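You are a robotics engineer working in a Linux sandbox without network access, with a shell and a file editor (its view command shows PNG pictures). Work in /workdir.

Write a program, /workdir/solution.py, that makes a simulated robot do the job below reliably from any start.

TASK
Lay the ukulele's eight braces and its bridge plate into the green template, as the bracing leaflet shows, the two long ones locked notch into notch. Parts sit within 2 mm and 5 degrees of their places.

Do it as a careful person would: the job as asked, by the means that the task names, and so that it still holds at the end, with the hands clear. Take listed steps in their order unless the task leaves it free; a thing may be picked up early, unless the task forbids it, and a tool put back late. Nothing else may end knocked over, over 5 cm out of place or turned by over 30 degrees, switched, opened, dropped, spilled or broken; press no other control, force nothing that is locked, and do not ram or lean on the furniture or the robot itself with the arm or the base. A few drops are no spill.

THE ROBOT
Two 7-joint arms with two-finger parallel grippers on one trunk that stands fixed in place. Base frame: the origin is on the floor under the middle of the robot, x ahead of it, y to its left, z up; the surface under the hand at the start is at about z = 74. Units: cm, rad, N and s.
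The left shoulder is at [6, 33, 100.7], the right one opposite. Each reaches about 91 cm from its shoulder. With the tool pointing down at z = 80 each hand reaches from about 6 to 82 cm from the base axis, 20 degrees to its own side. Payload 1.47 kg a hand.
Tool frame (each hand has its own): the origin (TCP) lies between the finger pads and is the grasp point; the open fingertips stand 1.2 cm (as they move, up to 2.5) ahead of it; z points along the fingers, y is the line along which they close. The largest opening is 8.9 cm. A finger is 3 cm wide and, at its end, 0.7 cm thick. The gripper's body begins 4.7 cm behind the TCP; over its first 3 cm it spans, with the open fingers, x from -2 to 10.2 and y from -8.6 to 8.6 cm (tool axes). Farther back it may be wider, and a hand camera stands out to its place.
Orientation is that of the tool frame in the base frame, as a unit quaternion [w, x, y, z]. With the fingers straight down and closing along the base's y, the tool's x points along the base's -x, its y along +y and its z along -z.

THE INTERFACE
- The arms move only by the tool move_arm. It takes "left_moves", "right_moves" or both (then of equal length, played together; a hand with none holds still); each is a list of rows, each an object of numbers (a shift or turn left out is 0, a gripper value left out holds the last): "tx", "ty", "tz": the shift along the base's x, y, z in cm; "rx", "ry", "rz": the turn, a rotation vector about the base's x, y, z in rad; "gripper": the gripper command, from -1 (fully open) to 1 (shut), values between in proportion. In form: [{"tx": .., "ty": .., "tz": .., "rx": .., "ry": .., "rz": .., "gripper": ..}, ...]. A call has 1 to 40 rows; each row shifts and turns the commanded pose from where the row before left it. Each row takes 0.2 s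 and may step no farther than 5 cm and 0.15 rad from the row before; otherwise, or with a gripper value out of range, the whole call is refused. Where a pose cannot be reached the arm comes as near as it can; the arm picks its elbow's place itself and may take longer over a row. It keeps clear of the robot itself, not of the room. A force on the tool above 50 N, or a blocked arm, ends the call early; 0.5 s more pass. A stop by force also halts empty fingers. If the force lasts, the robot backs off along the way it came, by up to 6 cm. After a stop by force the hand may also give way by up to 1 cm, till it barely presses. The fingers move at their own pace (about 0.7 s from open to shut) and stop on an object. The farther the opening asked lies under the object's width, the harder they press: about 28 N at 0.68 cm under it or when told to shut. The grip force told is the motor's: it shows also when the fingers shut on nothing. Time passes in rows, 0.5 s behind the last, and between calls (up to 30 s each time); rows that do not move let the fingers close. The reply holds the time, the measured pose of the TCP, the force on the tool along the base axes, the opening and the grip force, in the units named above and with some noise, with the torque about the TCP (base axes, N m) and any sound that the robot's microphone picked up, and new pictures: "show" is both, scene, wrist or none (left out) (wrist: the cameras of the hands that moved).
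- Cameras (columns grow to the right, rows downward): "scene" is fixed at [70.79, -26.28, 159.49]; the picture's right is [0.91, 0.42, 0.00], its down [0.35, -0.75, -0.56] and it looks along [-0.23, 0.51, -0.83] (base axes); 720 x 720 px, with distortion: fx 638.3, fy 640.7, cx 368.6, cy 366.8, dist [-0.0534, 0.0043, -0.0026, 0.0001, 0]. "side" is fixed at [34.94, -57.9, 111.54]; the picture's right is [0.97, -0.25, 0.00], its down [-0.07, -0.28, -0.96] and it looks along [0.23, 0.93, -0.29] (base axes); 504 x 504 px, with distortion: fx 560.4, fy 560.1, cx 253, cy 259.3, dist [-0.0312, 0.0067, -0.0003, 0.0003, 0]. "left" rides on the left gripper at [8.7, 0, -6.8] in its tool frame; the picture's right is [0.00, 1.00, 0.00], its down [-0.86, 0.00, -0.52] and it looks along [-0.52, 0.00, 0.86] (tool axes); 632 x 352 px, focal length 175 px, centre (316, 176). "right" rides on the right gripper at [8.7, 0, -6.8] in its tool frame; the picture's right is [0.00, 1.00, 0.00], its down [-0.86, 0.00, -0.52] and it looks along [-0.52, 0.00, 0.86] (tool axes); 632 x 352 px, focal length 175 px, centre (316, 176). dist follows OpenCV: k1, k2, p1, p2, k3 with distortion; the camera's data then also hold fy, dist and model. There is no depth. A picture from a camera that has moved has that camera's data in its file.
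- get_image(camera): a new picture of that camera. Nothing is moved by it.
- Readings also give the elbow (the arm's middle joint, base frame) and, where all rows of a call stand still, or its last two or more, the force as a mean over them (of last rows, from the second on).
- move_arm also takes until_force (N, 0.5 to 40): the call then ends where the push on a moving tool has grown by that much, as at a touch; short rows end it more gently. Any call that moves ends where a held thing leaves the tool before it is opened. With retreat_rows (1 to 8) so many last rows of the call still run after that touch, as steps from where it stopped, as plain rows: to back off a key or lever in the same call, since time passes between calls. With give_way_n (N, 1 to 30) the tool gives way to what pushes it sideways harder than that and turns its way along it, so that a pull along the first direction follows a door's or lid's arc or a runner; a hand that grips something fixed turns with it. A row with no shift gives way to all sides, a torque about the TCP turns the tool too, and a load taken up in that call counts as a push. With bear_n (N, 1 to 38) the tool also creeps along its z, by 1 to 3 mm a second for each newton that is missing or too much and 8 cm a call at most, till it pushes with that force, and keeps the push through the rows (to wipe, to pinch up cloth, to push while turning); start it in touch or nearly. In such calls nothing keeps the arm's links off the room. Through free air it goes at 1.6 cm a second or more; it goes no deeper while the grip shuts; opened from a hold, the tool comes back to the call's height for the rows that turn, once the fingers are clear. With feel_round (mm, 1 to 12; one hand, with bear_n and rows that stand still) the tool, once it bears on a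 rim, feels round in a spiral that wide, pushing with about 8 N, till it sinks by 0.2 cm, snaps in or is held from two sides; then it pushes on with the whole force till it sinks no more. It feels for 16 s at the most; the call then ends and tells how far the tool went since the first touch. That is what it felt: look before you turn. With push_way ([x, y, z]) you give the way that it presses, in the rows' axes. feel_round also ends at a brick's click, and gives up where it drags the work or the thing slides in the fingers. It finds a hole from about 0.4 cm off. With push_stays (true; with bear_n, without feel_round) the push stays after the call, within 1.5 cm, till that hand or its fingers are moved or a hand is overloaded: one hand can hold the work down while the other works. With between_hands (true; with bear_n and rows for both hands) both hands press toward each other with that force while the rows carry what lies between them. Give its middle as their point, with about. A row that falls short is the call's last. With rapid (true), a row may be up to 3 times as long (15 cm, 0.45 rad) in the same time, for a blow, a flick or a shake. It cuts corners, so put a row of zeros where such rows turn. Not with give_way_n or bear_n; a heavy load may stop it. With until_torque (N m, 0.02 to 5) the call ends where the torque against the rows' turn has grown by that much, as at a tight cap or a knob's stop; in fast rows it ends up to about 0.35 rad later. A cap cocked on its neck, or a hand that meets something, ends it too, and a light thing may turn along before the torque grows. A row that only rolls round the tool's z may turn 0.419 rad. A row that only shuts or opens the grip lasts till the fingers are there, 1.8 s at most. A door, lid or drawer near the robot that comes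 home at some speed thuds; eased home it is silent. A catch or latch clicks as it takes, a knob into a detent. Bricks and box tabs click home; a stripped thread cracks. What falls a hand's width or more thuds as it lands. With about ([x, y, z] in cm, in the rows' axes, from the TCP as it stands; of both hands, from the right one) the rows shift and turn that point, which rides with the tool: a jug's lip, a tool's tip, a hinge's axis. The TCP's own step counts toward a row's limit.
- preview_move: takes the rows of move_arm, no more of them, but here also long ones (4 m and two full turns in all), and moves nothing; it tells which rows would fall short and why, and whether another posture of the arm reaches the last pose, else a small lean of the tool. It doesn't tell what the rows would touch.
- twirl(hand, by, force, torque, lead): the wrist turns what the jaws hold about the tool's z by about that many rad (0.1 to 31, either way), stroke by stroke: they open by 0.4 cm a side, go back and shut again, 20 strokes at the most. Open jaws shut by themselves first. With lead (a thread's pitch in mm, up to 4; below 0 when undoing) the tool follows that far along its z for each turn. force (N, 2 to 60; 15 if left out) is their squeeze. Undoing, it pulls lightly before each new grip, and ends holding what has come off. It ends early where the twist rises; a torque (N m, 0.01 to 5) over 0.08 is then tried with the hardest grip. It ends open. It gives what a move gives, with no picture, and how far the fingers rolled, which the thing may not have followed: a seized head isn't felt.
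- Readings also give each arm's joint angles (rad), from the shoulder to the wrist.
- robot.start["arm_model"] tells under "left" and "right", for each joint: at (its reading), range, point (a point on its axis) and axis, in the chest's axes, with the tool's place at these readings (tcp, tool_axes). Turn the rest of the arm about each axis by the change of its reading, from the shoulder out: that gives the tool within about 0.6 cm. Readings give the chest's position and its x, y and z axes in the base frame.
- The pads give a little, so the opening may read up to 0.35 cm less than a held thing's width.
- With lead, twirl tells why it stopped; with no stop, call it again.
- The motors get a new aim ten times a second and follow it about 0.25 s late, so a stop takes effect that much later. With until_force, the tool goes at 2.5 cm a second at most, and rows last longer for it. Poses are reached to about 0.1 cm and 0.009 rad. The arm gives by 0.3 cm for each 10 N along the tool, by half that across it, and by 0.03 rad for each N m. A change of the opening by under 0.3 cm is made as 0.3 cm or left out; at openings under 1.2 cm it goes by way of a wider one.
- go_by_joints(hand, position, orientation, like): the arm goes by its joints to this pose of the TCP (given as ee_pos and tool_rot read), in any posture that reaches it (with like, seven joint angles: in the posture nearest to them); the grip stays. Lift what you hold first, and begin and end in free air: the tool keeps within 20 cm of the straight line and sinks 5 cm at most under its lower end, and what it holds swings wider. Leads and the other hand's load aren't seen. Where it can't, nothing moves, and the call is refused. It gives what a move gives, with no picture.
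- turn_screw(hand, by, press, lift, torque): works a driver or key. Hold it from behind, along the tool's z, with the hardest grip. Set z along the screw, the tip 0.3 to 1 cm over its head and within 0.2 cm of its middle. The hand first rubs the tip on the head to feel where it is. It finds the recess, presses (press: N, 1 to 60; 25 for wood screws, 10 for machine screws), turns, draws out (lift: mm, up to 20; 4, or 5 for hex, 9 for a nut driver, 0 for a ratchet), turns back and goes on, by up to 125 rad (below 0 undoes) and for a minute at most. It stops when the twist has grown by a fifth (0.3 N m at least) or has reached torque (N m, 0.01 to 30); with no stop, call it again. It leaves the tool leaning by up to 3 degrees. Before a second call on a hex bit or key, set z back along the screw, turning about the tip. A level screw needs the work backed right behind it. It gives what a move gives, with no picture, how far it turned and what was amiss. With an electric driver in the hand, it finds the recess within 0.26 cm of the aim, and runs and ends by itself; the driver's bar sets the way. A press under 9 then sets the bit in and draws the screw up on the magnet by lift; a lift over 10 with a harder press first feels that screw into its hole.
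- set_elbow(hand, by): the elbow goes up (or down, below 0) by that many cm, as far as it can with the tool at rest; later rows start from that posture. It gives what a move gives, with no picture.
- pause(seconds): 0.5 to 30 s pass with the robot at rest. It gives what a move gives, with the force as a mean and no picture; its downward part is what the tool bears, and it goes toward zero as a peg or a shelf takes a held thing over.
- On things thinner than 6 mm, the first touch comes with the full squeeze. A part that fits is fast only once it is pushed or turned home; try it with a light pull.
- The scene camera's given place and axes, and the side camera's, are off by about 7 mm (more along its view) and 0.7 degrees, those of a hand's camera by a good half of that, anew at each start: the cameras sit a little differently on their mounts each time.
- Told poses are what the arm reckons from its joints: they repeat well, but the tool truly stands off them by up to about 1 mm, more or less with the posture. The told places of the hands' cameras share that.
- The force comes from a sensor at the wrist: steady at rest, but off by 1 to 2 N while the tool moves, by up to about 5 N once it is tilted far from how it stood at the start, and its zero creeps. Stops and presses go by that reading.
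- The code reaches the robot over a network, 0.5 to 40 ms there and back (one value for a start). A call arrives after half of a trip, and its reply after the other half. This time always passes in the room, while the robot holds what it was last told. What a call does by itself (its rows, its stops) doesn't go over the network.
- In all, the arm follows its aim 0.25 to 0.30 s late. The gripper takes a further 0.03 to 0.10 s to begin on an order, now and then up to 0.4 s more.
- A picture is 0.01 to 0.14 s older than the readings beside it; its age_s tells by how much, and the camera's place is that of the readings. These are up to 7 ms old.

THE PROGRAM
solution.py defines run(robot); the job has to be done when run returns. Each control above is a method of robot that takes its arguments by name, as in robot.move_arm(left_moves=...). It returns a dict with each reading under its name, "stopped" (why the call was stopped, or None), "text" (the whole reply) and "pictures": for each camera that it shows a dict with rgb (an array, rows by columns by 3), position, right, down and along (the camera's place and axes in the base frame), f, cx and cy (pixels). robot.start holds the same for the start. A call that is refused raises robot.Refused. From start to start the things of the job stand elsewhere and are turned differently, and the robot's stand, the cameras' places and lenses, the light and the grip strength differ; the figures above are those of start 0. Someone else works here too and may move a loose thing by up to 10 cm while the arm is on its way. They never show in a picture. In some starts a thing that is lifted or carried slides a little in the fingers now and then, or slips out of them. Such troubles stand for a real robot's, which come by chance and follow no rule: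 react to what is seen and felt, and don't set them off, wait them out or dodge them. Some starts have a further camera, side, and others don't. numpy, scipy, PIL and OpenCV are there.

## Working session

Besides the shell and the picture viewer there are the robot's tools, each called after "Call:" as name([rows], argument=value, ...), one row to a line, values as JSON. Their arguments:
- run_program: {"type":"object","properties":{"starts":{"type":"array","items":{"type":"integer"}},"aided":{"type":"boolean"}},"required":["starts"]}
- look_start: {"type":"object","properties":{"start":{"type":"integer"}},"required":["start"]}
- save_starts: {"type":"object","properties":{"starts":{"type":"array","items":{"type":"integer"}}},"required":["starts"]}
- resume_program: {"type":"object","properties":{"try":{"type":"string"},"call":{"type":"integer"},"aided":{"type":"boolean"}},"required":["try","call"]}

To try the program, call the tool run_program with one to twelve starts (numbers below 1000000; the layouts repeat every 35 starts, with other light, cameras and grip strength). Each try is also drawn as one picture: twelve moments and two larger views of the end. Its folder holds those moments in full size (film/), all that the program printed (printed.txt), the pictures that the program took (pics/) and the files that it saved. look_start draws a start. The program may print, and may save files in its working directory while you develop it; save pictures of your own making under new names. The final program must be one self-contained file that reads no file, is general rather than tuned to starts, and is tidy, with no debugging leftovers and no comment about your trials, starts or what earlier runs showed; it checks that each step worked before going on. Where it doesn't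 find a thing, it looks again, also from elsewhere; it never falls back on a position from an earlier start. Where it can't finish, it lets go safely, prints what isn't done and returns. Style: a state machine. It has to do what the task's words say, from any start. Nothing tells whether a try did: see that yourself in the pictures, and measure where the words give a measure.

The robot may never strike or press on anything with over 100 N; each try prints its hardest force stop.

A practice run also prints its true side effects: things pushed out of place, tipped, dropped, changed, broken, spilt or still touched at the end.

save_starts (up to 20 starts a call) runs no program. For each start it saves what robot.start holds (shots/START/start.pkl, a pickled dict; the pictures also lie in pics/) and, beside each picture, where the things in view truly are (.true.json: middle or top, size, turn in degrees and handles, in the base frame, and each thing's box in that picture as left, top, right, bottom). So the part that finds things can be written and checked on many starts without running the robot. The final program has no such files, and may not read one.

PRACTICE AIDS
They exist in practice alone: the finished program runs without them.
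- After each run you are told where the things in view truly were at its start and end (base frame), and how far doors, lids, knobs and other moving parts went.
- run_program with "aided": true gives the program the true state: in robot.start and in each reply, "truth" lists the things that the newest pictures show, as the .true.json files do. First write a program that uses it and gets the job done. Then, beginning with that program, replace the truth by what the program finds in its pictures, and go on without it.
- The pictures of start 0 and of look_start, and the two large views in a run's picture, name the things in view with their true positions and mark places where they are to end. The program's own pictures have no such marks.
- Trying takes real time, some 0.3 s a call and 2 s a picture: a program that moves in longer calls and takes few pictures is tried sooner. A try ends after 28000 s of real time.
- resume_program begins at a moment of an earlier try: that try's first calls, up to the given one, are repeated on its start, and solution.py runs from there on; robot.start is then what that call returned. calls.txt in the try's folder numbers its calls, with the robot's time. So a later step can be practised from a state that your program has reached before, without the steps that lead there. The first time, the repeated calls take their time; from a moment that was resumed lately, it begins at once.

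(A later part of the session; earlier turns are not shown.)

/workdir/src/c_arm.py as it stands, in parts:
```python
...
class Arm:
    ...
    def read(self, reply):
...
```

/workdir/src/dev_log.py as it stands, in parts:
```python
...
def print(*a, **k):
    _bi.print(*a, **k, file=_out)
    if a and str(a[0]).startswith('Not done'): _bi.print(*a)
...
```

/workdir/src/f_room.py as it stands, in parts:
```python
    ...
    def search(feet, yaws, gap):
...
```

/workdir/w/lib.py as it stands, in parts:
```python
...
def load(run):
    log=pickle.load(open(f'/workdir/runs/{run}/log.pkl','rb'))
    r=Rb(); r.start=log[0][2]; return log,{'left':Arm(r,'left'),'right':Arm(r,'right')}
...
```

```bash
cd /workdir; cat src/d_view.py
```

```text
# ---------------------------------------------------------------- pictures

def sample(image, pixels):
    pixels = np.asarray(pixels, np.float32)
    return cv2.remap(image, pixels[..., 0], pixels[..., 1], cv2.INTER_LINEAR, borderMode=cv2.BORDER_CONSTANT)


class View:
    """A picture of a hand's camera, with the pose that it was taken from."""

    def __init__(self, arm):
        picture = arm.reply["pictures"][arm.hand]
        self.arm = arm
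        self.raw = np.asarray(picture["rgb"])
        self.f = picture["f"]
        self.centre = np.array([picture["cx"], picture["cy"]]) - 0.5
        u, _, vt = np.linalg.svd(np.stack([picture["right"], picture["down"], picture["along"]], 1))
        self.told = Frame(np.array(picture["position"], float), u @ vt)
        self.tool = arm.frame
        self.clear = self.past_fingers(arm.opening)

    @property
    def camera(self):
        return self.told.nudged(self.arm.camera_error)

    @property
    def rgb(self):
        gains = self.arm.white_balance
        return np.minimum(self.raw.astype(np.float32) * gains, 255 * gains.min())

    def project(self, points, camera=None):
        q = (camera or self.camera).into(points)
        return self.f * q[..., :2] / np.maximum(q[..., 2:], 0.05) + self.centre

    def past_fingers(self, opening):
        """1 where the hand itself is not in the way."""
        clear = np.ones(self.raw.shape[:2], np.uint8)
        tip, half = tip_ahead(opening), opening / 2
        pieces = (
            [(1.6, half, tip), (1.6, half + 0.8, tip), (1.7, half, tip - 4.5), (1.7, half + 1.0, tip - 4.5)],
            [(1.7, half, tip - 1.1), (1.7, half + 1.5, tip - 1.1), (2.1, half, tip - 4.5), (2.1, half + 2, tip - 4.2)],
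            [(2.1, half + 2.0, tip - 3.6), (2.1, half, tip - 3.6), (2.1, 0.5, -4.7), (2.1, 5.6 + 0.4 * half, -4.7)])
        for side in (-1, 1):
            for piece in pieces:
                points = np.array([(x * sign, y * side, z) for x, y, z in piece for sign in (-1, 1)])
                hull = cv2.convexHull(self.project(self.tool.out(points)).round().astype(np.int32))
                cv2.fillConvexPoly(clear, hull, 0)
        clear[305:] = 0
        clear[[0, -1]] = clear[:, [0, -1]] = 0
        return cv2.erode(clear, np.ones((5, 5), np.uint8)).astype(np.float32)

    def covered(self, points):
        """1 where the convex body with these corners covers the picture."""
        q = self.camera.into(points)
        near, far = q[q[:, 2] < 1.0], q[q[:, 2] >= 1.0]
        cuts = [a + (far - a) * ((1.0 - a[2]) / (far[:, 2:] - a[2])) for a in near]
        mask = np.zeros(self.clear.shape, np.uint8)
        if len(far):
            pixels = self.project(self.camera.out(np.vstack([far, *cuts])))
            cv2.fillConvexPoly(mask, cv2.convexHull(pixels.round().astype(np.int32)), 1)
        return mask

    def without(self, parts):
        """The same view, less what these parts hide."""
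        view = copy(self)
        for part in parts:
            view.clear = view.clear * (1 - cv2.dilate(self.covered(part.points()), np.ones((7, 7), np.uint8)))
        return view

    def sees(self, pixels):
        return sample(self.clear, pixels) > 0.99


class Plan:
    """A grid on a level plane, onto which views are laid."""

    def __init__(self, x0, x1, y0, y1, z, cell):
        self.corner, self.cell = np.array([x0, y0]), cell
        self.points = flat(np.stack(np.meshgrid(np.arange(x0, x1, cell), np.arange(y0, y1, cell)), -1), z)

    def place(self, pixels):
        return self.corner + np.asarray(pixels) * self.cell

    def paint(self, views):
        """Colours from the nearest view that sees each cell, and where any does."""
        colours = np.zeros(self.points.shape, np.float32)
        nearest = np.full(self.points.shape[:2], np.inf)
        for view in views:
            pixels = view.project(self.points)
            way = self.points - view.camera.origin
            cost = np.linalg.norm(way, axis=-1) + np.linalg.norm(way[..., :2], axis=-1)
            better = view.sees(pixels) & (cost < nearest)
            colours[better] = sample(view.rgb, pixels)[better]
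            nearest[better] = cost[better]
        return colours, np.isfinite(nearest)


def hues(rgb):
    """Red over green and green over blue, as logarithms: both 0 on the grey table."""
    r, g, b = np.moveaxis(np.log(rgb + 6.0), -1, 0)
    return r - g, g - b


def edge_steps(image, pixels, normals, reach):
    """Where along each normal the image falls most steeply, and by how much."""
    t = np.arange(-reach - 1, reach + 1.01, 0.25)
    along = normals[:, ::-1] * [-1, 1]
    lines = pixels[:, None] + t[None, :, None] * normals[:, None]
    profile = sum(sample(image, lines + s * along[:, None]) for s in (-0.7, 0, 0.7)) / 3
    fall, t = profile[:, :-4] - profile[:, 4:], t[2:-2]
    best = np.argmax(fall[:, 2:-2], 1) + 2
    steepest = fall[np.arange(len(pixels)), best]
    weight = np.clip(fall - 0.4 * steepest[:, None], 0, None) * (np.abs(t - t[best][:, None]) <= 1.5)
    return (weight * t).sum(1) / (weight.sum(1) + 1e-9), steepest


def picture_normals(view, points, normals, tangents):
    """Pixels of edge points, the edges' normals in the picture, and pixels per cm along these."""
    pixels = view.project(points)
    along = view.project(points + 0.01 * tangents) - pixels
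    across = (view.project(points + 0.01 * normals) - pixels) / 0.01
    n = along[:, ::-1] * [1, -1] / (np.linalg.norm(along, axis=1)[:, None] + 1e-12)
    scale = np.sum(n * across, 1)
    return pixels, n * np.where(scale < 0, -1, 1)[:, None], np.abs(scale)


def solve(residuals, x, spread, tolerance, rounds=3):
    """Robust least squares, with each unknown held near 0 by its spread."""
    for _ in range(rounds):
        r = residuals(x)
        jacobian = np.stack([(residuals(x + 1e-5 * e) - r) / 1e-5 for e in np.eye(len(x))], 1)
        weight = 1 / (tolerance ** 2 + r ** 2)
        x = x - np.linalg.solve(jacobian.T @ (jacobian * weight[:, None]) + np.diag(spread ** -2.0),
                                jacobian.T @ (weight * r) + x / spread ** 2)
    return x


# ---------------------------------------------------------------- finding the template

def find_template(view, z, yaws=rad(np.arange(-180, 180, 2.0))):
    """Rough pose of the template, by the pattern of its slots; None if it is not in the view."""
    plan = Plan(20, 100, -30, 70, z, 0.25)
    colours, seen = plan.paint([view])
    green = (np.clip(-hues(colours)[0], -0.4, 0.7) * seen).astype(np.float32)
    best = (0.15, None)
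    for yaw in yaws:
        slots = np.zeros((145, 145), np.uint8)
        for slot in SLOTS:
            corners = slot.corners() @ about_z(yaw)[:2, :2].T / plan.cell + 72
            cv2.fillConvexPoly(slots, (corners * 16).round().astype(np.int32), 1, shift=4)
        around = cv2.dilate(slots, np.ones((5, 5), np.uint8)) - slots
        pattern = (around / around.sum() - slots / slots.sum()).astype(np.float32)
        _, score, _, where = cv2.minMaxLoc(cv2.matchTemplate(green, pattern, cv2.TM_CCORR))
        if score > best[0]:
            best = (score, Frame.level(plan.place(np.add(where, 72)), z, yaw))
    return best[1]


def slot_edges(view, template, slots, reach):
    """The edges of the slots' pale floors in a view: template points, pixels found, normals."""
    points, normals, spans = [], [], []
    for slot in slots:
        corners = slot.corners()
        p, n = rim(corners, 0.2, 0.15)
        alone = np.all([outside(other.corners(), p) > 0.45 for other in SLOTS if other is not slot], 0)
        points.append(p[alone])
        normals.append(n[alone])
        spans.append(np.ptp(corners @ n[alone].T, axis=0))
    p, n, span = flat(np.vstack(points)), flat(np.vstack(normals)), np.concatenate(spans)
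    way = p - template.into(view.camera.origin)
    slope = np.sum(way * n, 1) / -way[:, 2]
    p[slope > 0, 2] = -0.33                      # on a far side the floor ends at the wall's foot
    pixels, m, scale = picture_normals(view, template.out(p), n @ template.axes.T, np.cross(UP, n) @ template.axes.T)
    offset, step = edge_steps(view.rgb[..., 0], pixels, m, reach)
    found = view.sees(pixels[None])[0] & (step > 8) & ((span - 0.33 * np.abs(slope)) * scale > 2.5)
    found &= np.linalg.norm(way[:, :2], axis=1) < -1.6 * way[:, 2]
    return p[found], (pixels + offset[:, None] * m)[found], m[found]


def fit_template(view, template, slots, spread, reaches):
    """The template as it appears in one view, and the edge points that agree with it."""
    x = np.zeros(7)
    for reach in reaches:
        p, q, m = slot_edges(view, template.nudged(x[:6]), slots, reach)

        def residuals(x):
            return np.sum((view.project(template.nudged(x[:6]).out(p)) - q) * m, 1) + x[6]

        x = solve(residuals, x, np.r_[spread, 0.3], reach / 4)
    good = np.abs(residuals(x)) < 0.7
    return template.nudged(x[:6]), (p[good], q[good], m[good])


def calibrate(views, template, spread):
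    """Fits one camera's mounting and the template's pose to the views; None if they disagree."""
    arm, edges = views[0].arm, []
    for view in views:
        rough = find_template(view, template.origin[2], template.yaw + rad(np.arange(-4, 4.1)))
        if rough is not None:
            found = fit_template(view, rough, SLOTS, [0.3, 0.3, 0.5, 0.02, 0.02, 0.02], (3, 3, 2, 2, 1.5))[1]
            if len(found[0]) > 150:
                edges.append((view, *found))
    if 2 * len(edges) < len(views):
        return None

    def residuals(x):
        frame = template.nudged(x[6:12])
        return np.concatenate([np.sum((view.project(frame.out(p), view.told.nudged(x[:6])) - q) * m, 1)
                               for view, p, q, m in edges]) + x[12]

    x = np.zeros(13)
    for tolerance in (5.0, 1.0):
        x = solve(residuals, x, np.r_[[0.5] * 3, [0.012] * 3, spread, 0.3], tolerance)
    if np.median(np.abs(residuals(x))) > 0.7:
        return None
    arm.camera_error = x[:6]
    return template.nudged(x[6:12])
```

```bash
cd /workdir; cat src/e_parts.py src/f_room.py
```

```text
# ---------------------------------------------------------------- finding the parts

@lru_cache(None)
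def edges_of(kind):
    """Points on a part's edges: places, tangents, and the normals of the two faces that meet there."""
    if kind.short_side or kind is REST:
        shape, depths, axes = kind.corners(), (0.0, kind.height), np.eye(3)
    else:
        s = kind.length / 2 - kind.scallop * np.linspace(0, 1, 4)
        s = np.r_[s, -s[::-1]]
        shape = np.vstack([[[s[-1], 0], [s[0], 0]], np.stack([s, kind.standing.top(s)], 1)])
        depths, axes = (-kind.width / 2, kind.width / 2), np.eye(3)[[0, 2, 1]]
        if kind.inverted:
            shape = [0.0, kind.height] - shape
        elif kind.toppled:
            shape, depths, axes = shape - [0.0, kind.width / 2], (0.0, kind.height), np.eye(3)
    p, n = rim(shape, 0.22, 0.1)
    pieces = [(flat(p, depth), np.cross(UP, flat(n)), flat(n), np.tile(UP * side, (len(p), 1)))
              for depth, side in zip(depths, (-1, 1))]
    sides = flat(np.roll(shape, -1, axis=0) - shape)
    normals = np.cross(sides, UP) / np.linalg.norm(sides, axis=1)[:, None]
    for share in np.linspace(0.25, 0.75, 6):
        pieces.append((flat(shape, depths[0] + share * (depths[1] - depths[0])), np.tile(UP, (len(shape), 1)),
                       normals, np.roll(normals, 1, axis=0)))
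    return tuple(np.vstack(column) @ axes for column in zip(*pieces))


@dataclass(eq=False)
class Part:
    """A thing as seen. Its frame has the origin in the middle of the underside and x along it."""
    kind: Kind
    frame: Frame
    score: float = 0.0         # the share of its outline that the picture bears out
    ends: tuple = (None, None)  # the same for each end, where in view
    notch_known: bool = False
    stray: bool = False        # fallen where it may not lie flat on the table
    glimpsed: bool = False     # seen in passing at a new place, where it may not be standing

    def certainty(self, ends_needed):
        ends = sorted((end for end in self.ends if end is not None), reverse=True)
        ends += [0.0] * (ends_needed - len(ends))
        return self.score * (0.5 + 0.5 * min(ends, default=1.0))

    @property
    def middle(self):
        return self.frame.out(UP * self.kind.height / 2)

    def points(self):
        return self.frame.out(edges_of(self.kind)[0])

    def highest_foot(self):
        return self.frame.out(flat(self.kind.corners()))[:, 2].max()

    def distance(self, points):
        """How far points are from the part; below 0 within it."""
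        x, y, z = np.moveaxis(self.frame.into(points), -1, 0)
        if self.kind is REST:
            beside = np.maximum(np.abs(np.abs(x) - 2.0) - 0.7, np.abs(y) - REST.width / 2)
        else:
            beside = outside(self.kind.corners(), np.stack([x, y], -1))
        return np.maximum(beside, np.maximum(z - self.kind.top(x), -z))

    def half_turned(self):
        return replace(self, frame=self.frame.half_turned())


def tint(view, kind):
    """High on the part, 0 on the table and below 0 on the template, in light and in shade."""
    r, g, b = np.moveaxis(view.rgb, -1, 0)
    return (1.5 * (r - 1.6 * g + 0.6 * b) if kind is PLATE else r - b) / (r + b + 25)


def outline(view, part, top_face):
    """The part's outline in a view, or that of its top face: its own points, their pixels and outward normals."""
    p, tangents, n1, n2 = edges_of(part.kind)
    way = part.frame.into(view.camera.origin) - p
    way /= np.linalg.norm(way, axis=1)[:, None]
    facing1, facing2 = np.sum(way * n1, 1) > 0, np.sum(way * n2, 1) > 0
    keep = outer = facing1 != facing2
    away = n1 + n2
    if top_face:
        up1, up2 = n1 @ part.frame.axes[2] > 0.6, n2 @ part.frame.axes[2] > 0.6
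        keep = (up1 != up2) & np.where(up1, facing1, facing2)
        away = np.where(outer[:, None], away, np.where(up1[:, None], n2, n1))
    keep = keep & (np.abs(np.sum(way * tangents, 1)) < 0.93) & (np.sum(n1 * n2, 1) < 0.7)
    turned = part.frame.axes.T
    pixels, m, _ = picture_normals(view, part.frame.out(p[keep]), away[keep] @ turned, tangents[keep] @ turned)
    return p[keep], pixels, m


def fit_outline(views, masks, part, spread, reaches, by_colour):
    """Moves a part's model onto its coloured outline, or onto the rim of its bright top face or dark body."""
    colours, dark = [tint(view, part.kind) for view in views], part.kind is PLATE
    bleed = 0.7 if by_colour else 0.0            # pixels by which colour runs over an edge
    x = np.zeros(7)
    for reach in reaches:
        guess, edges = replace(part, frame=part.frame.nudged(x[:6])), []
        for view, colour, mask in zip(views, colours, masks):
            p, pixels, m = outline(view, guess, not (by_colour or dark))
            if not len(p):
                continue
            image = colour if by_colour else -view.rgb[..., 1] if dark else view.rgb[..., 0]
            offset, step = edge_steps(image, pixels + bleed * m, m, reach)
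            found = pixels + (offset[:, None] + bleed) * m
            within, beyond = (sample(image, (found + d * m)[None])[0] for d in (-1.5, 2.0))
            if by_colour:
                plain = (step > 0.02) & (within > 0.06) & (beyond < 0.6 * within)
            else:
                plain = within - beyond > 0.15 * np.maximum(np.abs(within), np.abs(beyond))
                inward = np.array([1.5, 2.5, 3.5] if dark else [1.5])[:, None, None]
                plain &= sample(colour, found - inward * m).mean(0) > 0.02
            seen = view.sees(pixels[None])[0] & (sample(mask, (pixels + 1.5 * m)[None])[0] > 0.99)
            edges.append((view, p[seen], found[seen], m[seen], plain[seen]))
        if sum(len(edge[1]) for edge in edges) < 10:
            return replace(part, score=0.0)
        plain = np.concatenate([edge[4] for edge in edges])

        def residuals(x):
            frame = part.frame.nudged(x[:6])
            return plain * (bleed + x[6] + np.concatenate([np.sum((view.project(frame.out(p)) - q) * m, 1)
                                                           for view, p, q, m, _ in edges]))

        x = solve(residuals, x, np.r_[spread, 0.15], reach / 3)
    along = np.concatenate([edge[1][:, 0] for edge in edges]) / (part.kind.length / 2)
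    tip = 0.7 if part.kind is PLATE else 0.995
    agrees = plain & (np.abs(residuals(x)) < np.where(np.abs(along) > tip, 2.0, 1.1))
    ends = [float(agrees[where].mean()) if where.sum() > 1 else None for where in (along > tip, along < -tip)]
    score = agrees.mean() * min(1.0, 1.8 - abs(x[6]))
    return replace(part, frame=part.frame.nudged(x[:6]), score=float(score), ends=tuple(ends))


def fit_part(views, part, spread, reaches, masks=None):
    """The better of the fits by brightness and by colour. spread is in the part's own axes."""
    masks = masks or [view.clear for view in views]
    fit = fit_outline(views, masks, part, spread, reaches, False)
    if fit.certainty(0) > 0.8:
        return fit
    return max(fit, fit_outline(views, masks, part, spread, reaches, True), key=lambda one: one.certainty(0))


ON_A_LEVEL = np.array([0.5, 0.5, 1e-4, 1e-5, 1e-5, 0.1])
ANY_WAY = np.array([0.5, 0.5, 0.6, 0.1, 0.12, 0.1])


def rosewood(red, yellow):
    return (red > 0.15) & (yellow < 0.72 * red)


def blobs(view, mask, z):
    """Wood-coloured patches within the mask: (reddish, middle, yaw, length) of each."""
    x, y, height = view.camera.origin - z * UP
    plan = Plan(x - 1.4 * height, x + 1.4 * height, y - 1.4 * height, y + 1.4 * height, z, 0.125)
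    pixels = view.project(plan.points)
    seen = sample(mask, pixels) > 0.99
    colours = cv2.GaussianBlur(sample(view.rgb, pixels), (0, 0), 1.0)
    red, yellow = hues(colours)
    bright = cv2.morphologyEx(np.log(colours[..., 0] + 6), cv2.MORPH_TOPHAT, np.ones((17, 17), np.uint8))
    plate = seen & rosewood(red, yellow)
    plate = cv2.morphologyEx(plate.astype(np.uint8), cv2.MORPH_OPEN, np.ones((4, 4), np.uint8))
    wood = ((yellow > 0.18) & (red + yellow > 0.3)) | ((bright > 0.25) & (yellow > 0.06))
    wood &= seen & (yellow < 0.9) & (cv2.dilate(plate, np.ones((19, 19), np.uint8)) == 0)
    tops = cv2.morphologyEx((wood & (bright > 0.25)).astype(np.uint8), cv2.MORPH_CLOSE, np.ones((3, 3), np.uint8))
    for reddish, patches in ((True, plate), (False, wood.astype(np.uint8)), (False, tops)):
        for contour in cv2.findContours(patches, cv2.RETR_EXTERNAL, cv2.CHAIN_APPROX_NONE)[0]:
            middle, size, angle = cv2.minAreaRect(contour)
            yaw = rad(angle) + (np.pi / 2 if size[1] > size[0] else 0)
            if cv2.contourArea(contour) * plan.cell ** 2 > 0.8:
                yield reddish, plan.place(middle), yaw, max(size) * plan.cell


def notch_side(view, part, notch):
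    """Evidence, in a view from the side, for a notch toward the part's -x (above 0) or +x (below 0)."""
    line, image = np.array([0.0, 0.0, part.kind.height]), np.log(view.rgb[..., 0] + 6)
    if notch == "under":
        side = np.sign(part.frame.into(view.camera.origin)[1])
        line, image = np.array([0.0, side * part.kind.width / 2, 0.4]), 5 * tint(view, part.kind)
    along = np.arange(-1.2, 1.21, 0.1)
    pixels = view.project(part.frame.out(line + np.add.outer([NOTCH_AT, -NOTCH_AT], along)[..., None] * [1, 0, 0]))
    if not view.sees(pixels).all():
        return 0.0
    values = sample(image, pixels)
    beside = np.minimum(values[:, along < -0.65].mean(1), values[:, along > 0.65].mean(1))
    dips = beside - np.sort(values[:, np.abs(along) < 0.45])[:, :4].mean(1)
    return float(max(dips[0], 0) - max(dips[1], 0))


def overlap(a, b):
    """Whether two parts, seen from above, claim the same ground."""
    def spine(part):
        return part.frame.out(np.linspace(-0.45, 0.45, 40)[:, None] * [part.kind.length, 0, 0])
    gap = min(outside(one.kind.corners(), one.frame.into(spine(other))).min() for one, other in ((a, b), (b, a)))
    return gap < 0.1 or np.linalg.norm((a.middle - b.middle)[:2]) < 1.1


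def rest_under(view, plate):
    """Whether the pale bars of the rest stick out from under the plate."""
    bars = np.array([(x, y, 0.0) for x in np.linspace(-3.2, 3.2, 33) for y in (-1.65, 1.65)])
    yellow = hues(sample(view.rgb, view.project(plate.frame.out(bars))[None])[0])[1]
    return (yellow > 0.17).mean() > 0.15


def ways_round(kind):
    """The yaws at which a part's outline differs."""
    return (0.0, np.pi) if kind.short_side or (kind.toppled and not kind.inverted) else (0.0,)


def find_parts(views, room, kinds):
    """The parts that lie flat on the table, as far as the views show them."""
    found = []
    for view in views:
        mask, here = room.table_mask(view), []
        for reddish, middle, yaw, length in blobs(view, mask, room.table + 0.6):
            if any(part.certainty(2) > 0.85 and part.distance(at(middle, room.table + 0.2)) < 1.0 for part in here):
                continue
            for kind in kinds:
                if reddish != (kind is PLATE) or not -1.0 - 1.5 * reddish < length - kind.length < 1.6:
                    continue
                for z, way in product((0.0, REST.height)[:1 + reddish], ways_round(kind)):
                    guess = Part(kind, Frame.level(middle, room.table + z, yaw + way))
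                    part = fit_part([view], guess, ON_A_LEVEL, (5, 3, 2), [mask])
                    if not reddish or rest_under(view, part) == (z > 0):
                        here.append(part)
        found += [(part.certainty(2) - 0.01 * np.linalg.norm((part.middle - view.camera.origin)[:2]), part)
                  for part in here if part.certainty(2) > (0.5 if part.kind is PLATE else 0.72)]
    parts = []
    for _, part in sorted(found, key=lambda entry: -entry[0]):
        if not any(overlap(part, other) for other in parts):
            parts.append(part)
    return parts


def true_posture(views, room, part):
    """The part in the posture that the views, taken one by one, bear out best; None if they bear out none."""
    rivals = []
    for posture in postures(part.kind.standing):
        for way in ways_round(posture):
            guess = Part(posture, part.frame.nudged([0, 0, 0, 0, 0, way]))
            fits = [fit_part([view], guess, ON_A_LEVEL, (5, 3, 2), [room.table_mask(view)]) for view in views]
            rivals.append((np.mean([fit.certainty(1) for fit in fits]), max(fits, key=lambda fit: fit.certainty(2))))
    print("POSTURES", *["%.2f" % r[0] for r in rivals], end=" ")  # dev
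    score, best = max(rivals, key=lambda rival: rival[0])
    return best if score > 0.45 else None


def without_marks(view, template, things):
    """The same view, less the pale floors of the empty slots and the pale band round the template."""
    marks = np.zeros(view.clear.shape, np.uint8)
    for slot in SLOTS:
        if all(thing.distance(template.out(np.array([slot.u, slot.v, -0.2]))) > 0 for thing in things):
            marks |= view.covered(template.out(np.vstack([flat(slot.corners(), z) for z in (0.0, -SLOT_DEPTH)])))
    radii = np.r_[TEMPLATE_EDGE, TEMPLATE_EDGE[-2::-1]]
    edge = radii[:, None] * unit(rad(np.arange(90, 451, 10))).T
    for a, b in zip(edge, edge[1:]):
        out = (b - a)[::-1] * [1, -1] / np.linalg.norm(b - a)
        piece = np.array([end + by * out for end in (a, b) for by in (-0.1, BAND)])
        marks |= view.covered(template.out(flat(piece, -0.3)))
    view = copy(view)
    view.clear = view.clear * (1 - cv2.dilate(marks, np.ones((4, 4), np.uint8)))
    return view


def unexplained(view, room, kind, things, keep_marks=False):
    """The same view, less all that is known to be there and could be taken for such a part."""
    view = view.without([thing for thing in things if thing.kind is not PLATE])
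    view.clear = room.table_mask(view, and_board=True)
    return view if keep_marks or kind is PLATE else without_marks(view, room.template, things)


def likely_places(views, kind, place, reach, heights, patches=1):
    """Scores and level frames on a part's top at which the views agree on a strip of its colour, in so many patches."""
    x, y, cell = *place[:2], 0.15
    size, found = int(kind.length / cell / 2) + 12, []
    for z in heights:
        plan, votes = Plan(x - reach, x + reach, y - reach, y + reach, z, cell), 0.0
        for view in views:
            pixels = view.project(plan.points)
            colours = cv2.GaussianBlur(sample(view.rgb, pixels), (0, 0), 0.7)
            red, yellow = hues(colours)
            bright = cv2.morphologyEx(np.log(colours[..., 1] + 6), cv2.MORPH_TOPHAT, np.ones((23, 23), np.uint8))
            fits = rosewood(red, yellow) if kind is PLATE else (bright > 0.18) & (yellow > 0.12) & (red > -0.08)
            votes = votes + view.sees(pixels) * (fits - 0.3)
        votes = np.pad(votes / len(views), size).astype(np.float32)
        for yaw in np.arange(0, np.pi, 0.5 / kind.length):
            pattern = np.zeros((2 * size + 1, 2 * size + 1), np.float32)
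            for length, value in ((kind.length + 3, -0.5), (kind.length, 1.0)):
                corners = replace(kind, length=length, short_side=0.0).corners() @ about_z(yaw)[:2, :2].T / cell + size
                cv2.fillConvexPoly(pattern, (corners * 16).round().astype(np.int32), value, shift=4)
            scores = cv2.matchTemplate(votes, pattern / np.float32((pattern > 0).sum()), cv2.TM_CCORR)
            for _ in range(patches):
                _, score, _, where = cv2.minMaxLoc(scores)
                found.append((score, Frame.level(plan.place(where), z, yaw)))
                cv2.circle(scores, where, int(2.0 / cell), 0.0, -1)
    best = []
    for score, frame in sorted(found, key=lambda entry: -entry[0]):
        near = [other for _, other in best if np.linalg.norm((frame.origin - other.origin)[:2]) < 1.5]
        if score > 0.1 and len(near) < 4 and all(np.linalg.norm(frame.origin - other.origin) > 0.5
                                                 or abs(wrap(frame.yaw - other.yaw, np.pi)) > 0.3 for other in near):
            best.append((score, frame))
    return best[:4 * patches]


def stray_fits(views, room, kind, place, heights):
    """Free fits of a part, in all its postures, to the likely places; less those that would lie within the board."""
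    enough, patches = (0.65, 6) if kind is FINGER else (0.5, 3)         # much else looks like so small a part
    for _, top in likely_places(views, kind, place, 9.0 + kind.length / 2, heights, patches):
        for posture in postures(kind):
            for way in ways_round(posture):
                drop = min(posture.height, top.origin[2] - room.floor_under(top.origin))
                fit = fit_part(views, Part(posture, top.nudged([0, 0, -drop, 0, 0, way])), ANY_WAY, (8, 5, 3, 2, 2))
                points = fit.points()
                sunk = np.percentile(room.floor_under(points) - points[:, 2], 90)
                if (fit.certainty(1) > enough or fit.score > 0.87) and sunk < 0.22:
                    yield fit


def find_stray(views, room, kind, place, things):
    """A part near that place, also where it lies at a slant, on the board or on other parts; None if unseen."""
    masked = [unexplained(view, room, kind, things) for view in views]
    fits = list(stray_fits(masked, room, kind, place, room.table + np.arange(0.6, 5.1, 0.6)))
    if not any(fit.certainty(1) > 0.75 for fit in fits):         # it may lie along a slot or the band
        unmasked = [unexplained(view, room, kind, things, keep_marks=True) for view in views]
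        fits += stray_fits(unmasked, room, kind, place, room.template.origin[2] + np.array([0.15, 0.5, 0.85, 1.2]))
    best = max(fits, key=lambda part: part.certainty(1), default=None)
    if best and best.highest_foot() < room.table + 0.5:
        level = true_posture(views, room, Part(best.kind, Frame.level(best.frame.origin, room.table, best.frame.yaw)))
        if level and level.score > best.score - 0.1:
            return level
    return best and replace(best, stray=True)


def level_or_propped(views, room, part, things):
    """The part as it was seen or, if the views together show it propped up on something, as they show it."""
    masked = [unexplained(view, room, part.kind, things) for view in views]
    fit = fit_part(masked, part, ANY_WAY, (8, 5, 3, 2, 2))
    print("PROP %.2f %.2f" % (fit.highest_foot() - part.highest_foot(), fit.certainty(1)), end=" ")  # dev
    propped = len(views) > 1 and fit.certainty(1) > 0.5 and fit.highest_foot() > part.highest_foot() + 0.5
    return replace(fit, stray=True) if propped else part


def lies_so(views, part, things):
    """Whether the views bear out a part's place among the things, and that it is the right way up."""
    masks = [view.without([thing for thing in things if thing is not part]).clear for view in views]
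    fit, overturned = (
        fit_part(views, Part(kind, part.frame), np.array([0.3, 0.3, rise, 0.01, 0.01, 0.03]), (4, 2, 2), masks)
        for kind, rise in ((part.kind, 0.1), (postures(part.kind)[-1], 0.01)))
    off = part.frame.relative(fit.frame)
    print("INSPECT", part.kind.name[:5], round(fit.score, 2), off.origin.round(2), round(np.degrees(off.yaw), 1), round(overturned.score, 2))  # dev
    enough = 0.45 if part.kind is PLATE else max(0.72, overturned.score - 0.08)
    return fit.score > enough and np.abs(off.origin[:2]).max() < 0.3
# ---------------------------------------------------------------- the room

LEAFLET = (12.4, 21.0, 26.5)   # how far its top leans back, half its width, its height


def find_leaflet(views, template, z):
    """The middle of the leaflet's foot, by the contrast along its white border; None if unseen."""
    back, half, height = LEAFLET
    rise = np.array([back, 0.0, height]) / np.hypot(back, height)
    border = [(np.array([0.0, y, 0.0]), rise, np.array([-1.0, 0, 0])) for y in np.linspace(1 - half, half - 1, 8)]
    for side, s in product((np.array([0.0, -1, 0]), np.array([0.0, 1, 0])), np.linspace(0.7, 12.0, 8)):
        border.append((s * rise + half * side, -side, side))
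    whites = [np.log(view.rgb.min(-1) + 6) for view in views]
    colourful = [np.log(view.rgb.max(-1) + 6) - white for view, white in zip(views, whites)]

    def search(feet, yaws, gap):
        marks = np.vstack([[p + gap * inward, p + gap * outward, p + 1.2 * outward] for p, inward, outward in border])
        places, best = feet.points.reshape(-1, 1, 3), (0.05, None)
        for yaw in yaws:
            total = weight = 0.0
            for view, white, colour in zip(views, whites, colourful):
                pixels = view.project(places + marks @ about_z(yaw).T)
                shape = (len(places), len(border), 3)
                seen = view.sees(pixels).reshape(shape).all(-1)
                grey = sample(colour, pixels).reshape(shape).max(-1) < 0.2
                values = sample(white, pixels).reshape(shape)
                total = total + np.clip(values[..., 0] - values[..., 1:].max(-1), -0.3, 0.3) * seen * grey
                weight = weight + seen
            foot, right, left = (total / np.maximum(weight, 1)).reshape(-1, 3, 8).mean(2).T
            score = (foot + right + left + np.minimum(right, left)) / 4
            if score.max() > best[0]:
                best = (score.max(), Frame(places[score.argmax(), 0], about_z(yaw)))
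        return best[1]

    x, y, _ = template.origin
    rough = search(Plan(x + 12, x + 22, y - 20, y + 15, z, 0.4), rad(np.arange(-4, 4.1, 2)), 0.5)
    if rough is None:
        return None
    x, y, _ = rough.origin
    return search(Plan(x - 1, x + 1, y - 1, y + 1, z, 0.1), rough.yaw + rad(np.arange(-2, 2.1, 0.5)), 0.2) or rough


def find_wall(view, template, z):
    """The y at which the grey table ends at the wall; None if the view does not show it."""
    x, y, _ = template.origin
    plan = Plan(x - 25, x + 25, y + 20, y + 50, z, 0.25)
    colours, seen = plan.paint([view])
    rows = np.flatnonzero(seen.mean(1) > 0.7)
    warm = np.array([np.percentile(sum(hues(colours[row][seen[row]])), 20) for row in rows])
    steps = [np.median(warm[i:i + 12]) + warm[i] - np.median(warm[i - 12:i]) - warm[i - 1]
             for i in range(12, len(warm) - 5)]
    if not steps or max(steps) < 0.1:
        return None
    return float(plan.place([0, rows[12 + int(np.argmax(steps))]])[1])


@dataclass
class Room:
    """The fixed things round the job."""
    template: Frame
    wall: float                # y of the table's edge at the wall on the left
    leaflet: Frame
    shunned: tuple = ()        # grasps that did not work
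    sunk: float = 0.0          # how far fingertips that feel their way may be planned below the board's top

    @property
    def table(self):
        return self.template.origin[2] - TEMPLATE_OVER_TABLE

    def table_mask(self, view, and_board=False):
        """1 where a view shows the table, and not the hand, the leaflet, the walls or the board."""
        u0, u1, v0, v1, radius = BOARD
        ring = np.array([unit(a) for a in rad(np.arange(0, 360, 15) + 0.01)])
        ring = ring * (radius + 0.1) + np.where(ring > 0, [u1 - radius, v1 - radius], [u0 + radius, v0 + radius])
        board = np.vstack([flat(ring, z - TEMPLATE_OVER_TABLE) for z in (0.0, BOARD_OVER_TABLE)])
        back, half, height = LEAFLET
        leaflet = np.array([(x, y, z) for x, z in ((-0.3, 0), (back, height + 0.5), (back + 8, 0))
                            for y in (-half - 0.4, half + 0.4)])
        table = np.array([(x, y, self.table) for x in (22.0, 96.0) for y in (self.wall - 90, self.wall - 0.2)])
        hidden = view.covered(self.leaflet.out(leaflet))
        if not and_board:
            hidden |= view.covered(self.template.out(board))
        return view.clear * view.covered(table) * (1 - hidden)

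    def floor_under(self, points):
        """The least height at which anything can lie at these places."""
        u, v, _ = self.template.into(points).T
        edge = np.interp(np.abs(np.arctan2(u, v)), rad(np.arange(0, 181, 10)), TEMPLATE_EDGE)
        on_board = outside_board(self.template, points) < -0.3
        on_soundboard = np.hypot(u, v) < edge + BAND
        return self.table + np.where(on_soundboard, TEMPLATE_OVER_TABLE - SLOT_DEPTH, BOARD_OVER_TABLE * on_board)

    def clearance(self, points, things):
        """The least distance of the points from the board, the wall, the leaflet and the things."""
        beside, over = outside_board(self.template, points), points[..., 2] - self.table + self.sunk
        x, y, z = np.moveaxis(self.leaflet.into(points), -1, 0)
        back, half, height = LEAFLET
        face = (z * back - x * height) / np.hypot(back, height)
        gaps = [np.maximum(beside, over - BOARD_OVER_TABLE),
                np.maximum(beside + 0.6, over - TEMPLATE_OVER_TABLE),
                self.wall + 0.35 - points[..., 1],
                np.maximum(np.maximum(face, np.abs(y) - half), z - height) - np.minimum(0.15 + 0.04 * z, 0.4)]
        return float(min(gap.min() for gap in gaps + [thing.distance(points) for thing in things]))
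```

```bash
cd /workdir; cat > w/t26.py <<'E'
import glob,pickle,numpy as np,re,os
seen=set()
for d in sorted(glob.glob('/workdir/runs/0[234]*_start*'),reverse=True):
    if not os.path.exists(d+'/snap.pkl') or not os.path.exists(d+'/dev.txt'): continue
    s=int(d.split('start')[1])
    if s in seen: continue
    S=pickle.load(open(d+'/snap.pkl','rb'))
    if len(S)<200: continue
    T=S[max(S)]['template']
    if T is None: continue
    seen.add(s)
    t=open(d+'/dev.txt').read()
    m=re.search(r'A [-\d.]+ [-\d.]+ (2\.\d+|1\.[89]\d) F[^\n]*',t)
    lock=m[0] if m else ''
    print(d.split('/')[-1],T[0].round(2),'yaw %.2f'%np.degrees(np.arctan2(T[1][1,0],T[1][0,0])),np.degrees(S[max(S)]['cam']['left'][0][3:]).round(2),S[max(S)]['cam']['left'][0][:3].round(2),' '.join(re.findall(r'W[-+][\d.]+',lock)), 'PRESS' in lock)
E
python3 w/t26.py | sort -k7,7 | head -100
```

```text
029_start56 [61.97 30.62 76.3 ] yaw 0.09 [0.32 0.2  0.05] [-0.06 -0.03 -0.28]  True
027_start39 [62.03 25.69 76.3 ] yaw 0.11 [ 0.02  0.03 -0.06] [ 0.15 -0.2  -0.63]  True
029_start61 [62.03 25.81 76.3 ] yaw 0.16 [ 0.38 -0.   -0.27] [-0.21  0.15 -0.37]  True
033_start80 [62.04 25.75 76.3 ] yaw 0.29 [-0.16 -0.06  0.18] [-0.23 -0.56  0.61]  True
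021_start2 [62.04 25.77 76.24] yaw 0.35 [ 0.04  0.1  -0.23] [-0.13  0.13 -0.24]  True
021_start8 [62.08 25.59 76.26] yaw 0.29 [ 0.22 -0.04 -0.1 ] [ 0.13 -0.35 -0.17]  True
021_start9 [61.89 25.84 76.29] yaw 0.23 [ 0.19 -0.08 -0.04] [ 0.24 -0.05 -0.58]  True
022_start1 [62.04 25.72 76.31] yaw 0.12 [ 0.42  0.13 -0.22] [-0.25  0.05 -0.13]  True
022_start11 [61.96 30.78 76.28] yaw -0.29 [ 0.2  -0.53  0.65] [-0.39  0.47 -0.25]  True
025_start22 [62.09 25.72 76.26] yaw -0.20 [ 0.41 -0.2   0.21] [-0.06  0.28  0.83]  True
025_start25 [61.97 25.76 76.26] yaw -0.32 [ 0.19 -0.62  0.42] [-0.19 -0.13  0.82]  True
026_start18 [62.03 25.78 76.27] yaw 1.04 [ 0.08  0.15 -0.64] [0.11 0.07 0.69]  False
026_start28 [61.94 25.78 76.28] yaw -0.49 [ 0.27 -0.23  0.75] [0.   0.17 0.21]  True
027_start42 [61.97 30.72 76.33] yaw 0.43 [ 0.03  0.31 -0.05] [-0.33 -0.04  0.24]  True
027_start43 [62.08 25.74 76.29] yaw 0.20 [ 0.15  0.21 -0.05] [ 0.43 -0.12 -0.09]  True
027_start45 [62.07 25.83 76.28] yaw -0.08 [ 0.29 -0.61  0.43] [0.06 0.12 0.05]  True
028_start46 [61.98 30.76 76.28] yaw 0.11 [ 0.58 -0.01  0.53] [-0.24 -0.07 -0.43]  False
028_start48 [62.01 30.69 76.26] yaw 0.20 [ 0.14 -0.06 -0.08] [-0.02  0.36 -0.21]  True
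028_start52 [62.05 25.71 76.26] yaw -0.53 [ 0.25 -0.25  0.27] [ 0.11 -0.24  0.29]  False
029_start51 [61.82 25.72 76.11] yaw 0.10 [ 0.01 -0.2   0.13] [0.04 0.05 0.76]  True
029_start55 [62.   25.77 76.31] yaw 0.10 [ 0.26  0.14 -0.08] [-0.36  0.04  0.28]  True
032_start65 [62.16 30.71 76.34] yaw -0.34 [ 0.21 -0.2   0.24] [ 0.02  0.27 -0.65] W-0.18 True
032_start66 [61.98 25.54 76.34] yaw -0.58 [ 0.27 -0.38  0.67] [-0.18 -0.1   0.12]  True
032_start67 [62.06 30.75 76.27] yaw -0.41 [ 0.16  0.28 -0.17] [-0.02 -0.1   0.09]  True
032_start68 [62.02 30.63 76.23] yaw 0.04 [ 0.26 -0.32  0.26] [-0.21 -0.    0.2 ]  True
032_start71 [62.05 25.83 76.26] yaw 0.05 [ 0.37  0.14 -0.12] [-0.02  0.33  0.38]  True
032_start72 [61.82 25.73 76.18] yaw 0.11 [ 0.42 -0.37 -0.08] [-0.2   0.47 -0.9 ]  True
032_start75 [62.06 25.79 76.28] yaw 0.33 [ 0.46  0.57 -0.11] [-0.49  0.15  1.03]  True
033_start76 [62.06 25.77 76.32] yaw -0.41 [ 0.01 -0.11 -0.  ] [ 0.59  0.05 -0.32]  True
033_start78 [62.03 25.61 76.26] yaw -0.09 [ 0.12  0.19 -0.33] [-0.09  0.26 -0.35]  True
033_start79 [62.01 25.73 76.17] yaw -0.22 [ 0.26 -0.02  0.22] [ 0.05 -0.32  0.01] W-0.18 True
033_start81 [61.94 30.77 76.28] yaw -0.18 [ 0.47 -0.69  0.38] [0.19 0.53 0.14]  True
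033_start82 [61.98 25.66 76.27] yaw 0.17 [ 0.36 -0.46  0.29] [-0.04  0.06 -0.33]  True
033_start83 [61.99 30.78 76.24] yaw -0.28 [ 0.4  -0.03 -0.22] [ 0.06  0.25 -0.25] W-0.18 True
035_start135 [62.04 30.7  76.33] yaw 0.26 [ 0.1   0.35 -0.13] [-0.05  0.13 -0.38]  True
044_start13 [61.85 30.63 76.15] yaw -0.65 [ 0.16 -0.43  0.46] [ 0.03  0.18 -0.7 ] W-0.18 W-0.18 W+0.54 W-0.18 W-0.18 W+0.54 W+0.18 False
044_start20 [62.11 25.59 76.39] yaw -0.44 [ 0.32 -0.61  0.1 ] [ 0.16  0.05 -0.17] W-0.18 W-0.18 W+0.54 W+0.18 False
044_start6 [62.03 25.64 76.27] yaw 0.01 [ 0.05 -0.09 -0.15] [ 0.1   0.04 -0.28]  True
027_start38 [62.03 25.8  76.25] yaw -0.40 [-0.01 -0.15  0.59] [ 0.16 -0.07 -0.16]  False
028_start53 [62.03 25.79 76.28] yaw 0.05 [-0.02 -0.42 -0.29] [-0.28  0.1   0.37]  True
029_start60 [62.04 25.83 76.34] yaw -0.14 [-0.02 -0.17 -0.1 ] [-0.04  0.05  0.21]  True
035_start205 [61.94 30.75 76.25] yaw -0.11 [-0.02  0.   -0.28] [-0.03  0.37 -0.48] W-0.18 True
026_start31 [62.   25.88 76.27] yaw 1.20 [-0.04  0.11 -0.49] [-0.14  0.14 -0.05]  True
026_start19 [61.94 25.65 76.27] yaw 0.17 [-0.06  0.4  -0.17] [ 0.07 -0.52  0.12]  True
044_start21 [62.03 30.76 76.27] yaw 0.07 [-0.07  0.35  0.39] [ 0.01 -0.41  0.21]  True
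022_start4 [62.09 25.62 76.26] yaw -0.32 [-0.08  0.01  0.65] [-0.11  0.58 -0.41]  True
030_start59 [62.02 25.69 76.28] yaw -0.11 [-0.09 -0.47 -0.37] [-0.51 -0.24  0.35] W-0.13 W-0.13 W+0.39 W+0.13 False
044_start24 [61.96 25.68 76.24] yaw 0.05 [-0.09 -0.12  0.11] [-0.44 -0.2   0.15]  True
026_start29 [62.11 25.87 76.26] yaw 0.12 [-0.1  -0.27  0.04] [-0.01  0.51 -0.61]  True
020_start30 [62.02 30.64 76.21] yaw 0.20 [-0.14 -0.11  0.33] [-0.38 -0.13  0.27]  True
022_start17 [61.95 25.61 76.24] yaw -0.56 [-0.15 -0.08  0.41] [ 0.67 -0.66 -0.02]  True
028_start49 [62.04 25.7  76.26] yaw 0.18 [-0.15  0.17  0.14] [-0.37 -0.03 -0.06]  True
044_start34 [62.02 25.79 76.24] yaw 0.11 [-0.15  0.09  0.2 ] [0.37 0.16 0.14]  True
032_start64 [62.05 25.83 76.22] yaw 0.36 [-0.16 -0.21 -0.18] [-0.16  0.    0.45]  True
025_start7 [62.04 30.71 76.25] yaw -0.10 [-0.17 -0.12  0.34] [0.08 0.15 0.1 ]  True
027_start41 [61.91 25.7  76.25] yaw -0.07 [-0.19  0.27 -0.07] [ 0.38 -0.06 -0.99]  True
032_start74 [62.04 25.68 76.27] yaw 0.20 [-0.21 -0.6  -0.15] [ 0.38 -0.15 -0.33] W+0.18 True
044_start10 [62.03 25.77 76.33] yaw -0.11 [-0.21  0.12  0.01] [-0.21 -0.01  0.6 ]  True
028_start50 [61.96 25.72 76.17] yaw -0.26 [-0.22  0.12  0.03] [ 0.41  0.25 -0.46]  True
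031_start62 [62.   30.65 76.26] yaw 0.33 [-0.22 -0.   -0.72] [-0.18 -0.35 -0.62]  True
044_start23 [62.05 25.68 76.27] yaw 0.25 [-0.22 -0.01 -0.14] [ 0.38  0.24 -0.18]  True
026_start33 [62.09 30.73 76.32] yaw 0.19 [-0.24  0.4   0.02] [-0.26  0.32  0.35]  True
028_start54 [62.01 25.71 76.39] yaw -0.10 [-0.24 -0.23  0.11] [ 0.16 -0.07 -0.75]  True
029_start63 [62.08 25.65 76.23] yaw -0.26 [-0.27 -0.57 -0.05] [ 0.45 -0.29  0.64]  True
021_start27 [61.92 30.69 76.23] yaw 0.09 [-0.28 -0.12 -0.47] [ 0.55  0.09 -0.98]  True
025_start14 [61.99 25.73 76.27] yaw -0.33 [-0.28  0.03  0.07] [0.13 0.03 0.44]  True
025_start26 [62.02 25.64 76.22] yaw -0.43 [-0.34 -0.02 -0.15] [0.17 0.05 0.12]  True
032_start73 [61.98 25.73 76.25] yaw 0.05 [-0.34 -0.53  0.27] [-0.32 -0.23 -0.49]  True
029_start58 [61.99 25.7  76.26] yaw 0.24 [-0.35  0.04 -0.03] [-0.09 -0.09 -0.22]  True
044_start32 [62.08 30.6  76.31] yaw 0.13 [-0.37  0.16 -0.21] [0.26 0.14 0.18]  True
025_start5 [62.07 25.53 76.28] yaw -0.41 [-0.38  0.02  0.03] [ 0.05  0.29 -0.07]  True
027_start40 [62.06 25.69 76.24] yaw 0.01 [-0.39  0.49  0.18] [-0.13 -0.59  0.05]  True
027_start37 [62.05 25.68 76.25] yaw 0.04 [-0.46 -0.   -0.11] [ 0.32  0.07 -0.26]  True
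044_start15 [62.04 25.6  76.27] yaw -1.31 [-0.46 -0.94  1.07] [ 0.35 -0.25 -0.8 ] W-0.18 True
044_start100 [61.94 30.63 76.28] yaw -0.42 [-0.48 -0.32  0.04] [-0.11 -0.26  0.55] W-0.18 True
029_start57 [61.96 25.78 76.25] yaw -0.01 [-0.52  0.16  0.47] [-0.04  0.16 -0.26]  True
032_start69 [61.99 25.77 76.28] yaw 0.24 [0.   0.27 0.32] [-0.06  0.17 -0.06]  True
027_start47 [61.93 25.69 76.29] yaw -0.14 [0.01 0.17 0.18] [ 0.06 -0.24 -0.45]  True
044_start16 [61.98 25.69 76.26] yaw -0.06 [0.03 0.06 0.29] [-0.05 -0.02  1.24]  True
032_start70 [62.07 25.71 76.28] yaw -0.15 [0.04 0.25 0.64] [ 0.02  0.35 -0.2 ]  True
027_start44 [61.94 25.78 76.26] yaw 0.14 [0.06 0.51 0.06] [ 0.22  0.25 -0.18]  True
027_start36 [61.94 25.67 76.27] yaw 0.13 [0.09 0.   0.08] [ 0.12 -0.19 -0.02]  True
035_start170 [62.06 30.77 76.26] yaw 0.02 [0.12 0.37 0.34] [0.06 0.01 0.61]  True
021_start12 [62.07 25.69 76.29] yaw -0.02 [0.17 0.23 0.16] [ 0.04  0.29 -0.21]  True
026_start0 [61.9  25.63 76.24] yaw -0.22 [0.21 0.08 0.13] [-0.13 -0.1  -0.33]  True
```

```bash
cd /workdir; cat w/lib.py; python3 - <<'E'
import pickle
L=pickle.load(open('/workdir/runs/044_start15/log.pkl','rb'))
for i,l in enumerate(L[:32]): print(i,l[0],l[3],list(l[2].get('pictures',{})),l[2]['left_ee_pos'])
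E
```

```text
import sys,time,pickle,glob,os
sys.path.insert(0,'/workdir/w')
exec(''.join(open(f).read() for f in sorted(glob.glob('/workdir/src/[a-k]_*.py')) if not f.endswith('dev_log.py')))
np.set_printoptions(linewidth=200,precision=3,suppress=True)
class Rb: pass
def load(run):
    log=pickle.load(open(f'/workdir/runs/{run}/log.pkl','rb'))
    r=Rb(); r.start=log[0][2]; return log,{'left':Arm(r,'left'),'right':Arm(r,'right')}
def views(log,arms,tags=None):
    out=[]
    for i,(n,k,o,tag) in enumerate(log):
        for h in o.get('pictures',{}):
            if h in arms and (tags is None or tag in tags):
                arms[h].read(o); v=View(arms[h]); v.tag=tag; v.index=i; v.truth=o.get('truth'); out.append(v)
    return out
def montage(ims,cols,path='/workdir/w/a.png'):
    H=max(i.shape[0] for i in ims);W=max(i.shape[1] for i in ims)
    ims=[np.pad(np.clip(i,0,255).astype(np.uint8),((0,H-i.shape[0]),(0,W-i.shape[1]),(0,0))) for i in ims]
    while len(ims)%cols: ims.append(ims[0]*0)
    cv2.imwrite(path,np.vstack([np.hstack(ims[i:i+cols]) for i in range(0,len(ims),cols)])[:,:,::-1])
KN={k.name:k for k in (LOWER,UPPER,NECK,TRANSVERSE,PLATE,LONG_TONE,SHORT_TONE,FINGER,REST)}
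KN.update({k+n:postures(v)[i] for k,v in list(KN.items()) if v is not PLATE for i,n in((1,' lying'),(2,' inverted'))})
def moment(run,i,_c={}):
    """view, room, and beliefs at call i"""
    if run not in _c: _c.clear(); _c[run]=(load(run),pickle.load(open(f'/workdir/runs/{run}/snap.pkl','rb')))
    (log,A),S=_c[run]; s=S[i]; m=Rb(); pt=lambda p: p and Part(KN[p[0]],Frame(*p[1]))
    for h,a in A.items(): a.camera_error,a.white_balance=S[max(S)]['cam'][h]; a.read(log[i][2])
    hs=[h for h in log[i][2].get('pictures',{}) if h in A]; m.view=View(A[hs[0]]) if hs else None
    e=S[max(S)]; m.room=Room(Frame(*e['template']),e['room'][0],Frame(*e['room'][1])); m.part,m.held=pt(s['part']),pt(s['held'])
    m.seat=s['seat'] and Frame(*s['seat']); m.slot=None if s['slot'] is None else SLOTS[s['slot']]; m.loose=[pt(p) for p in s['loose']]; m.laid={SLOTS[k]:pt(p) for k,p in s['laid'].items()}; m.rest=pt(s.get('rest')); m.reply=log[i][2]; m.log=log
    return m
def shots(run,tag):
    log=pickle.load(open(f'/workdir/runs/{run}/log.pkl','rb')); return [i for i,l in enumerate(log) if l[3]==tag and any(h in l[2].get('pictures',{}) for h in('left','right'))]
def draw(v,parts,k=3,pad=25,gain=1.2):
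    im=cv2.resize(np.clip(v.rgb*gain*(.6+.4*v.clear[...,None]),0,255).astype(np.uint8),None,fx=k,fy=k,interpolation=cv2.INTER_CUBIC); Q=[]
    for p,c in zip(parts,[(255,0,0),(0,80,255),(255,0,255)]*9):
        q=outline(v,p,p.kind is not PLATE)[1]; Q.append(q)
        for a in q: cv2.circle(im,tuple(((a+.5)*k).astype(int)),0,c,-1)
    Q=np.vstack(Q); lo=np.clip(Q.min(0)-pad,0,None); hi=Q.max(0)+pad
    return im[int(lo[1]*k):int(hi[1]*k),int(lo[0]*k):int(hi[0]*k)]
0 start  ['scene', 'right', 'left', 'side'] [38.48, 33.29, 109.16]
1 go_by_joints get_ready [] [38.5, 33.24, 109.17]
2 move_arm get_ready [] [38.49, 33.29, 109.16]
3 go_by_joints get_ready [] [52.03, 30.01, 96.98]
4 move_arm get_ready [] [52.03, 30.01, 96.98]
5 move_arm locate_template ['left'] [61.35, 27.97, 95.2]
6 move_arm measure_template ['left'] [61.93, 24.42, 88.38]
7 move_arm measure_template [] [61.94, 24.42, 88.38]
8 go_by_joints measure_template [] [61.88, 24.34, 88.48]
9 move_arm measure_template ['left'] [61.66, 24.37, 88.47]
10 move_arm measure_template ['left'] [59.79, 25.45, 87.46]
11 move_arm measure_template ['left'] [61.62, 25.62, 88.48]
12 move_arm measure_template [] [61.63, 25.64, 88.44]
13 go_by_joints measure_template [] [61.6, 25.61, 88.47]
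14 move_arm measure_template ['left'] [61.33, 26.16, 88.49]
15 move_arm measure_template [] [56.25, 25.99, 80.27]
16 move_arm measure_template [] [56.27, 26.01, 78.7]
17 move_arm measure_template [] [56.14, 25.98, 90.67]
18 move_arm measure_room ['left'] [59.96, 12.69, 90.96]
19 move_arm measure_room ['left'] [43.98, 8.95, 89.44]
20 move_arm measure_room ['left'] [43.92, 34.96, 89.44]
21 move_arm measure_room ['left'] [61.95, 45.7, 88.83]
22 move_arm measure_right_camera [] [61.92, 45.73, 91.97]
23 go_by_joints measure_right_camera [] [62.06, 45.71, 92.01]
24 move_arm measure_right_camera [] [56.01, 35.6, 92.02]
25 move_arm measure_right_camera [] [56.04, 35.63, 92.03]
26 go_by_joints measure_right_camera [] [56.03, 35.63, 92.02]
27 move_arm measure_right_camera ['right'] [56.04, 35.62, 92.02]
28 move_arm measure_right_camera ['right'] [56.04, 35.61, 92.03]
29 move_arm measure_right_camera ['right'] [56.05, 35.61, 92.03]
30 move_arm measure_right_camera [] [56.04, 35.61, 92.02]
31 go_by_joints measure_right_camera [] [56.03, 35.6, 92.03]
```

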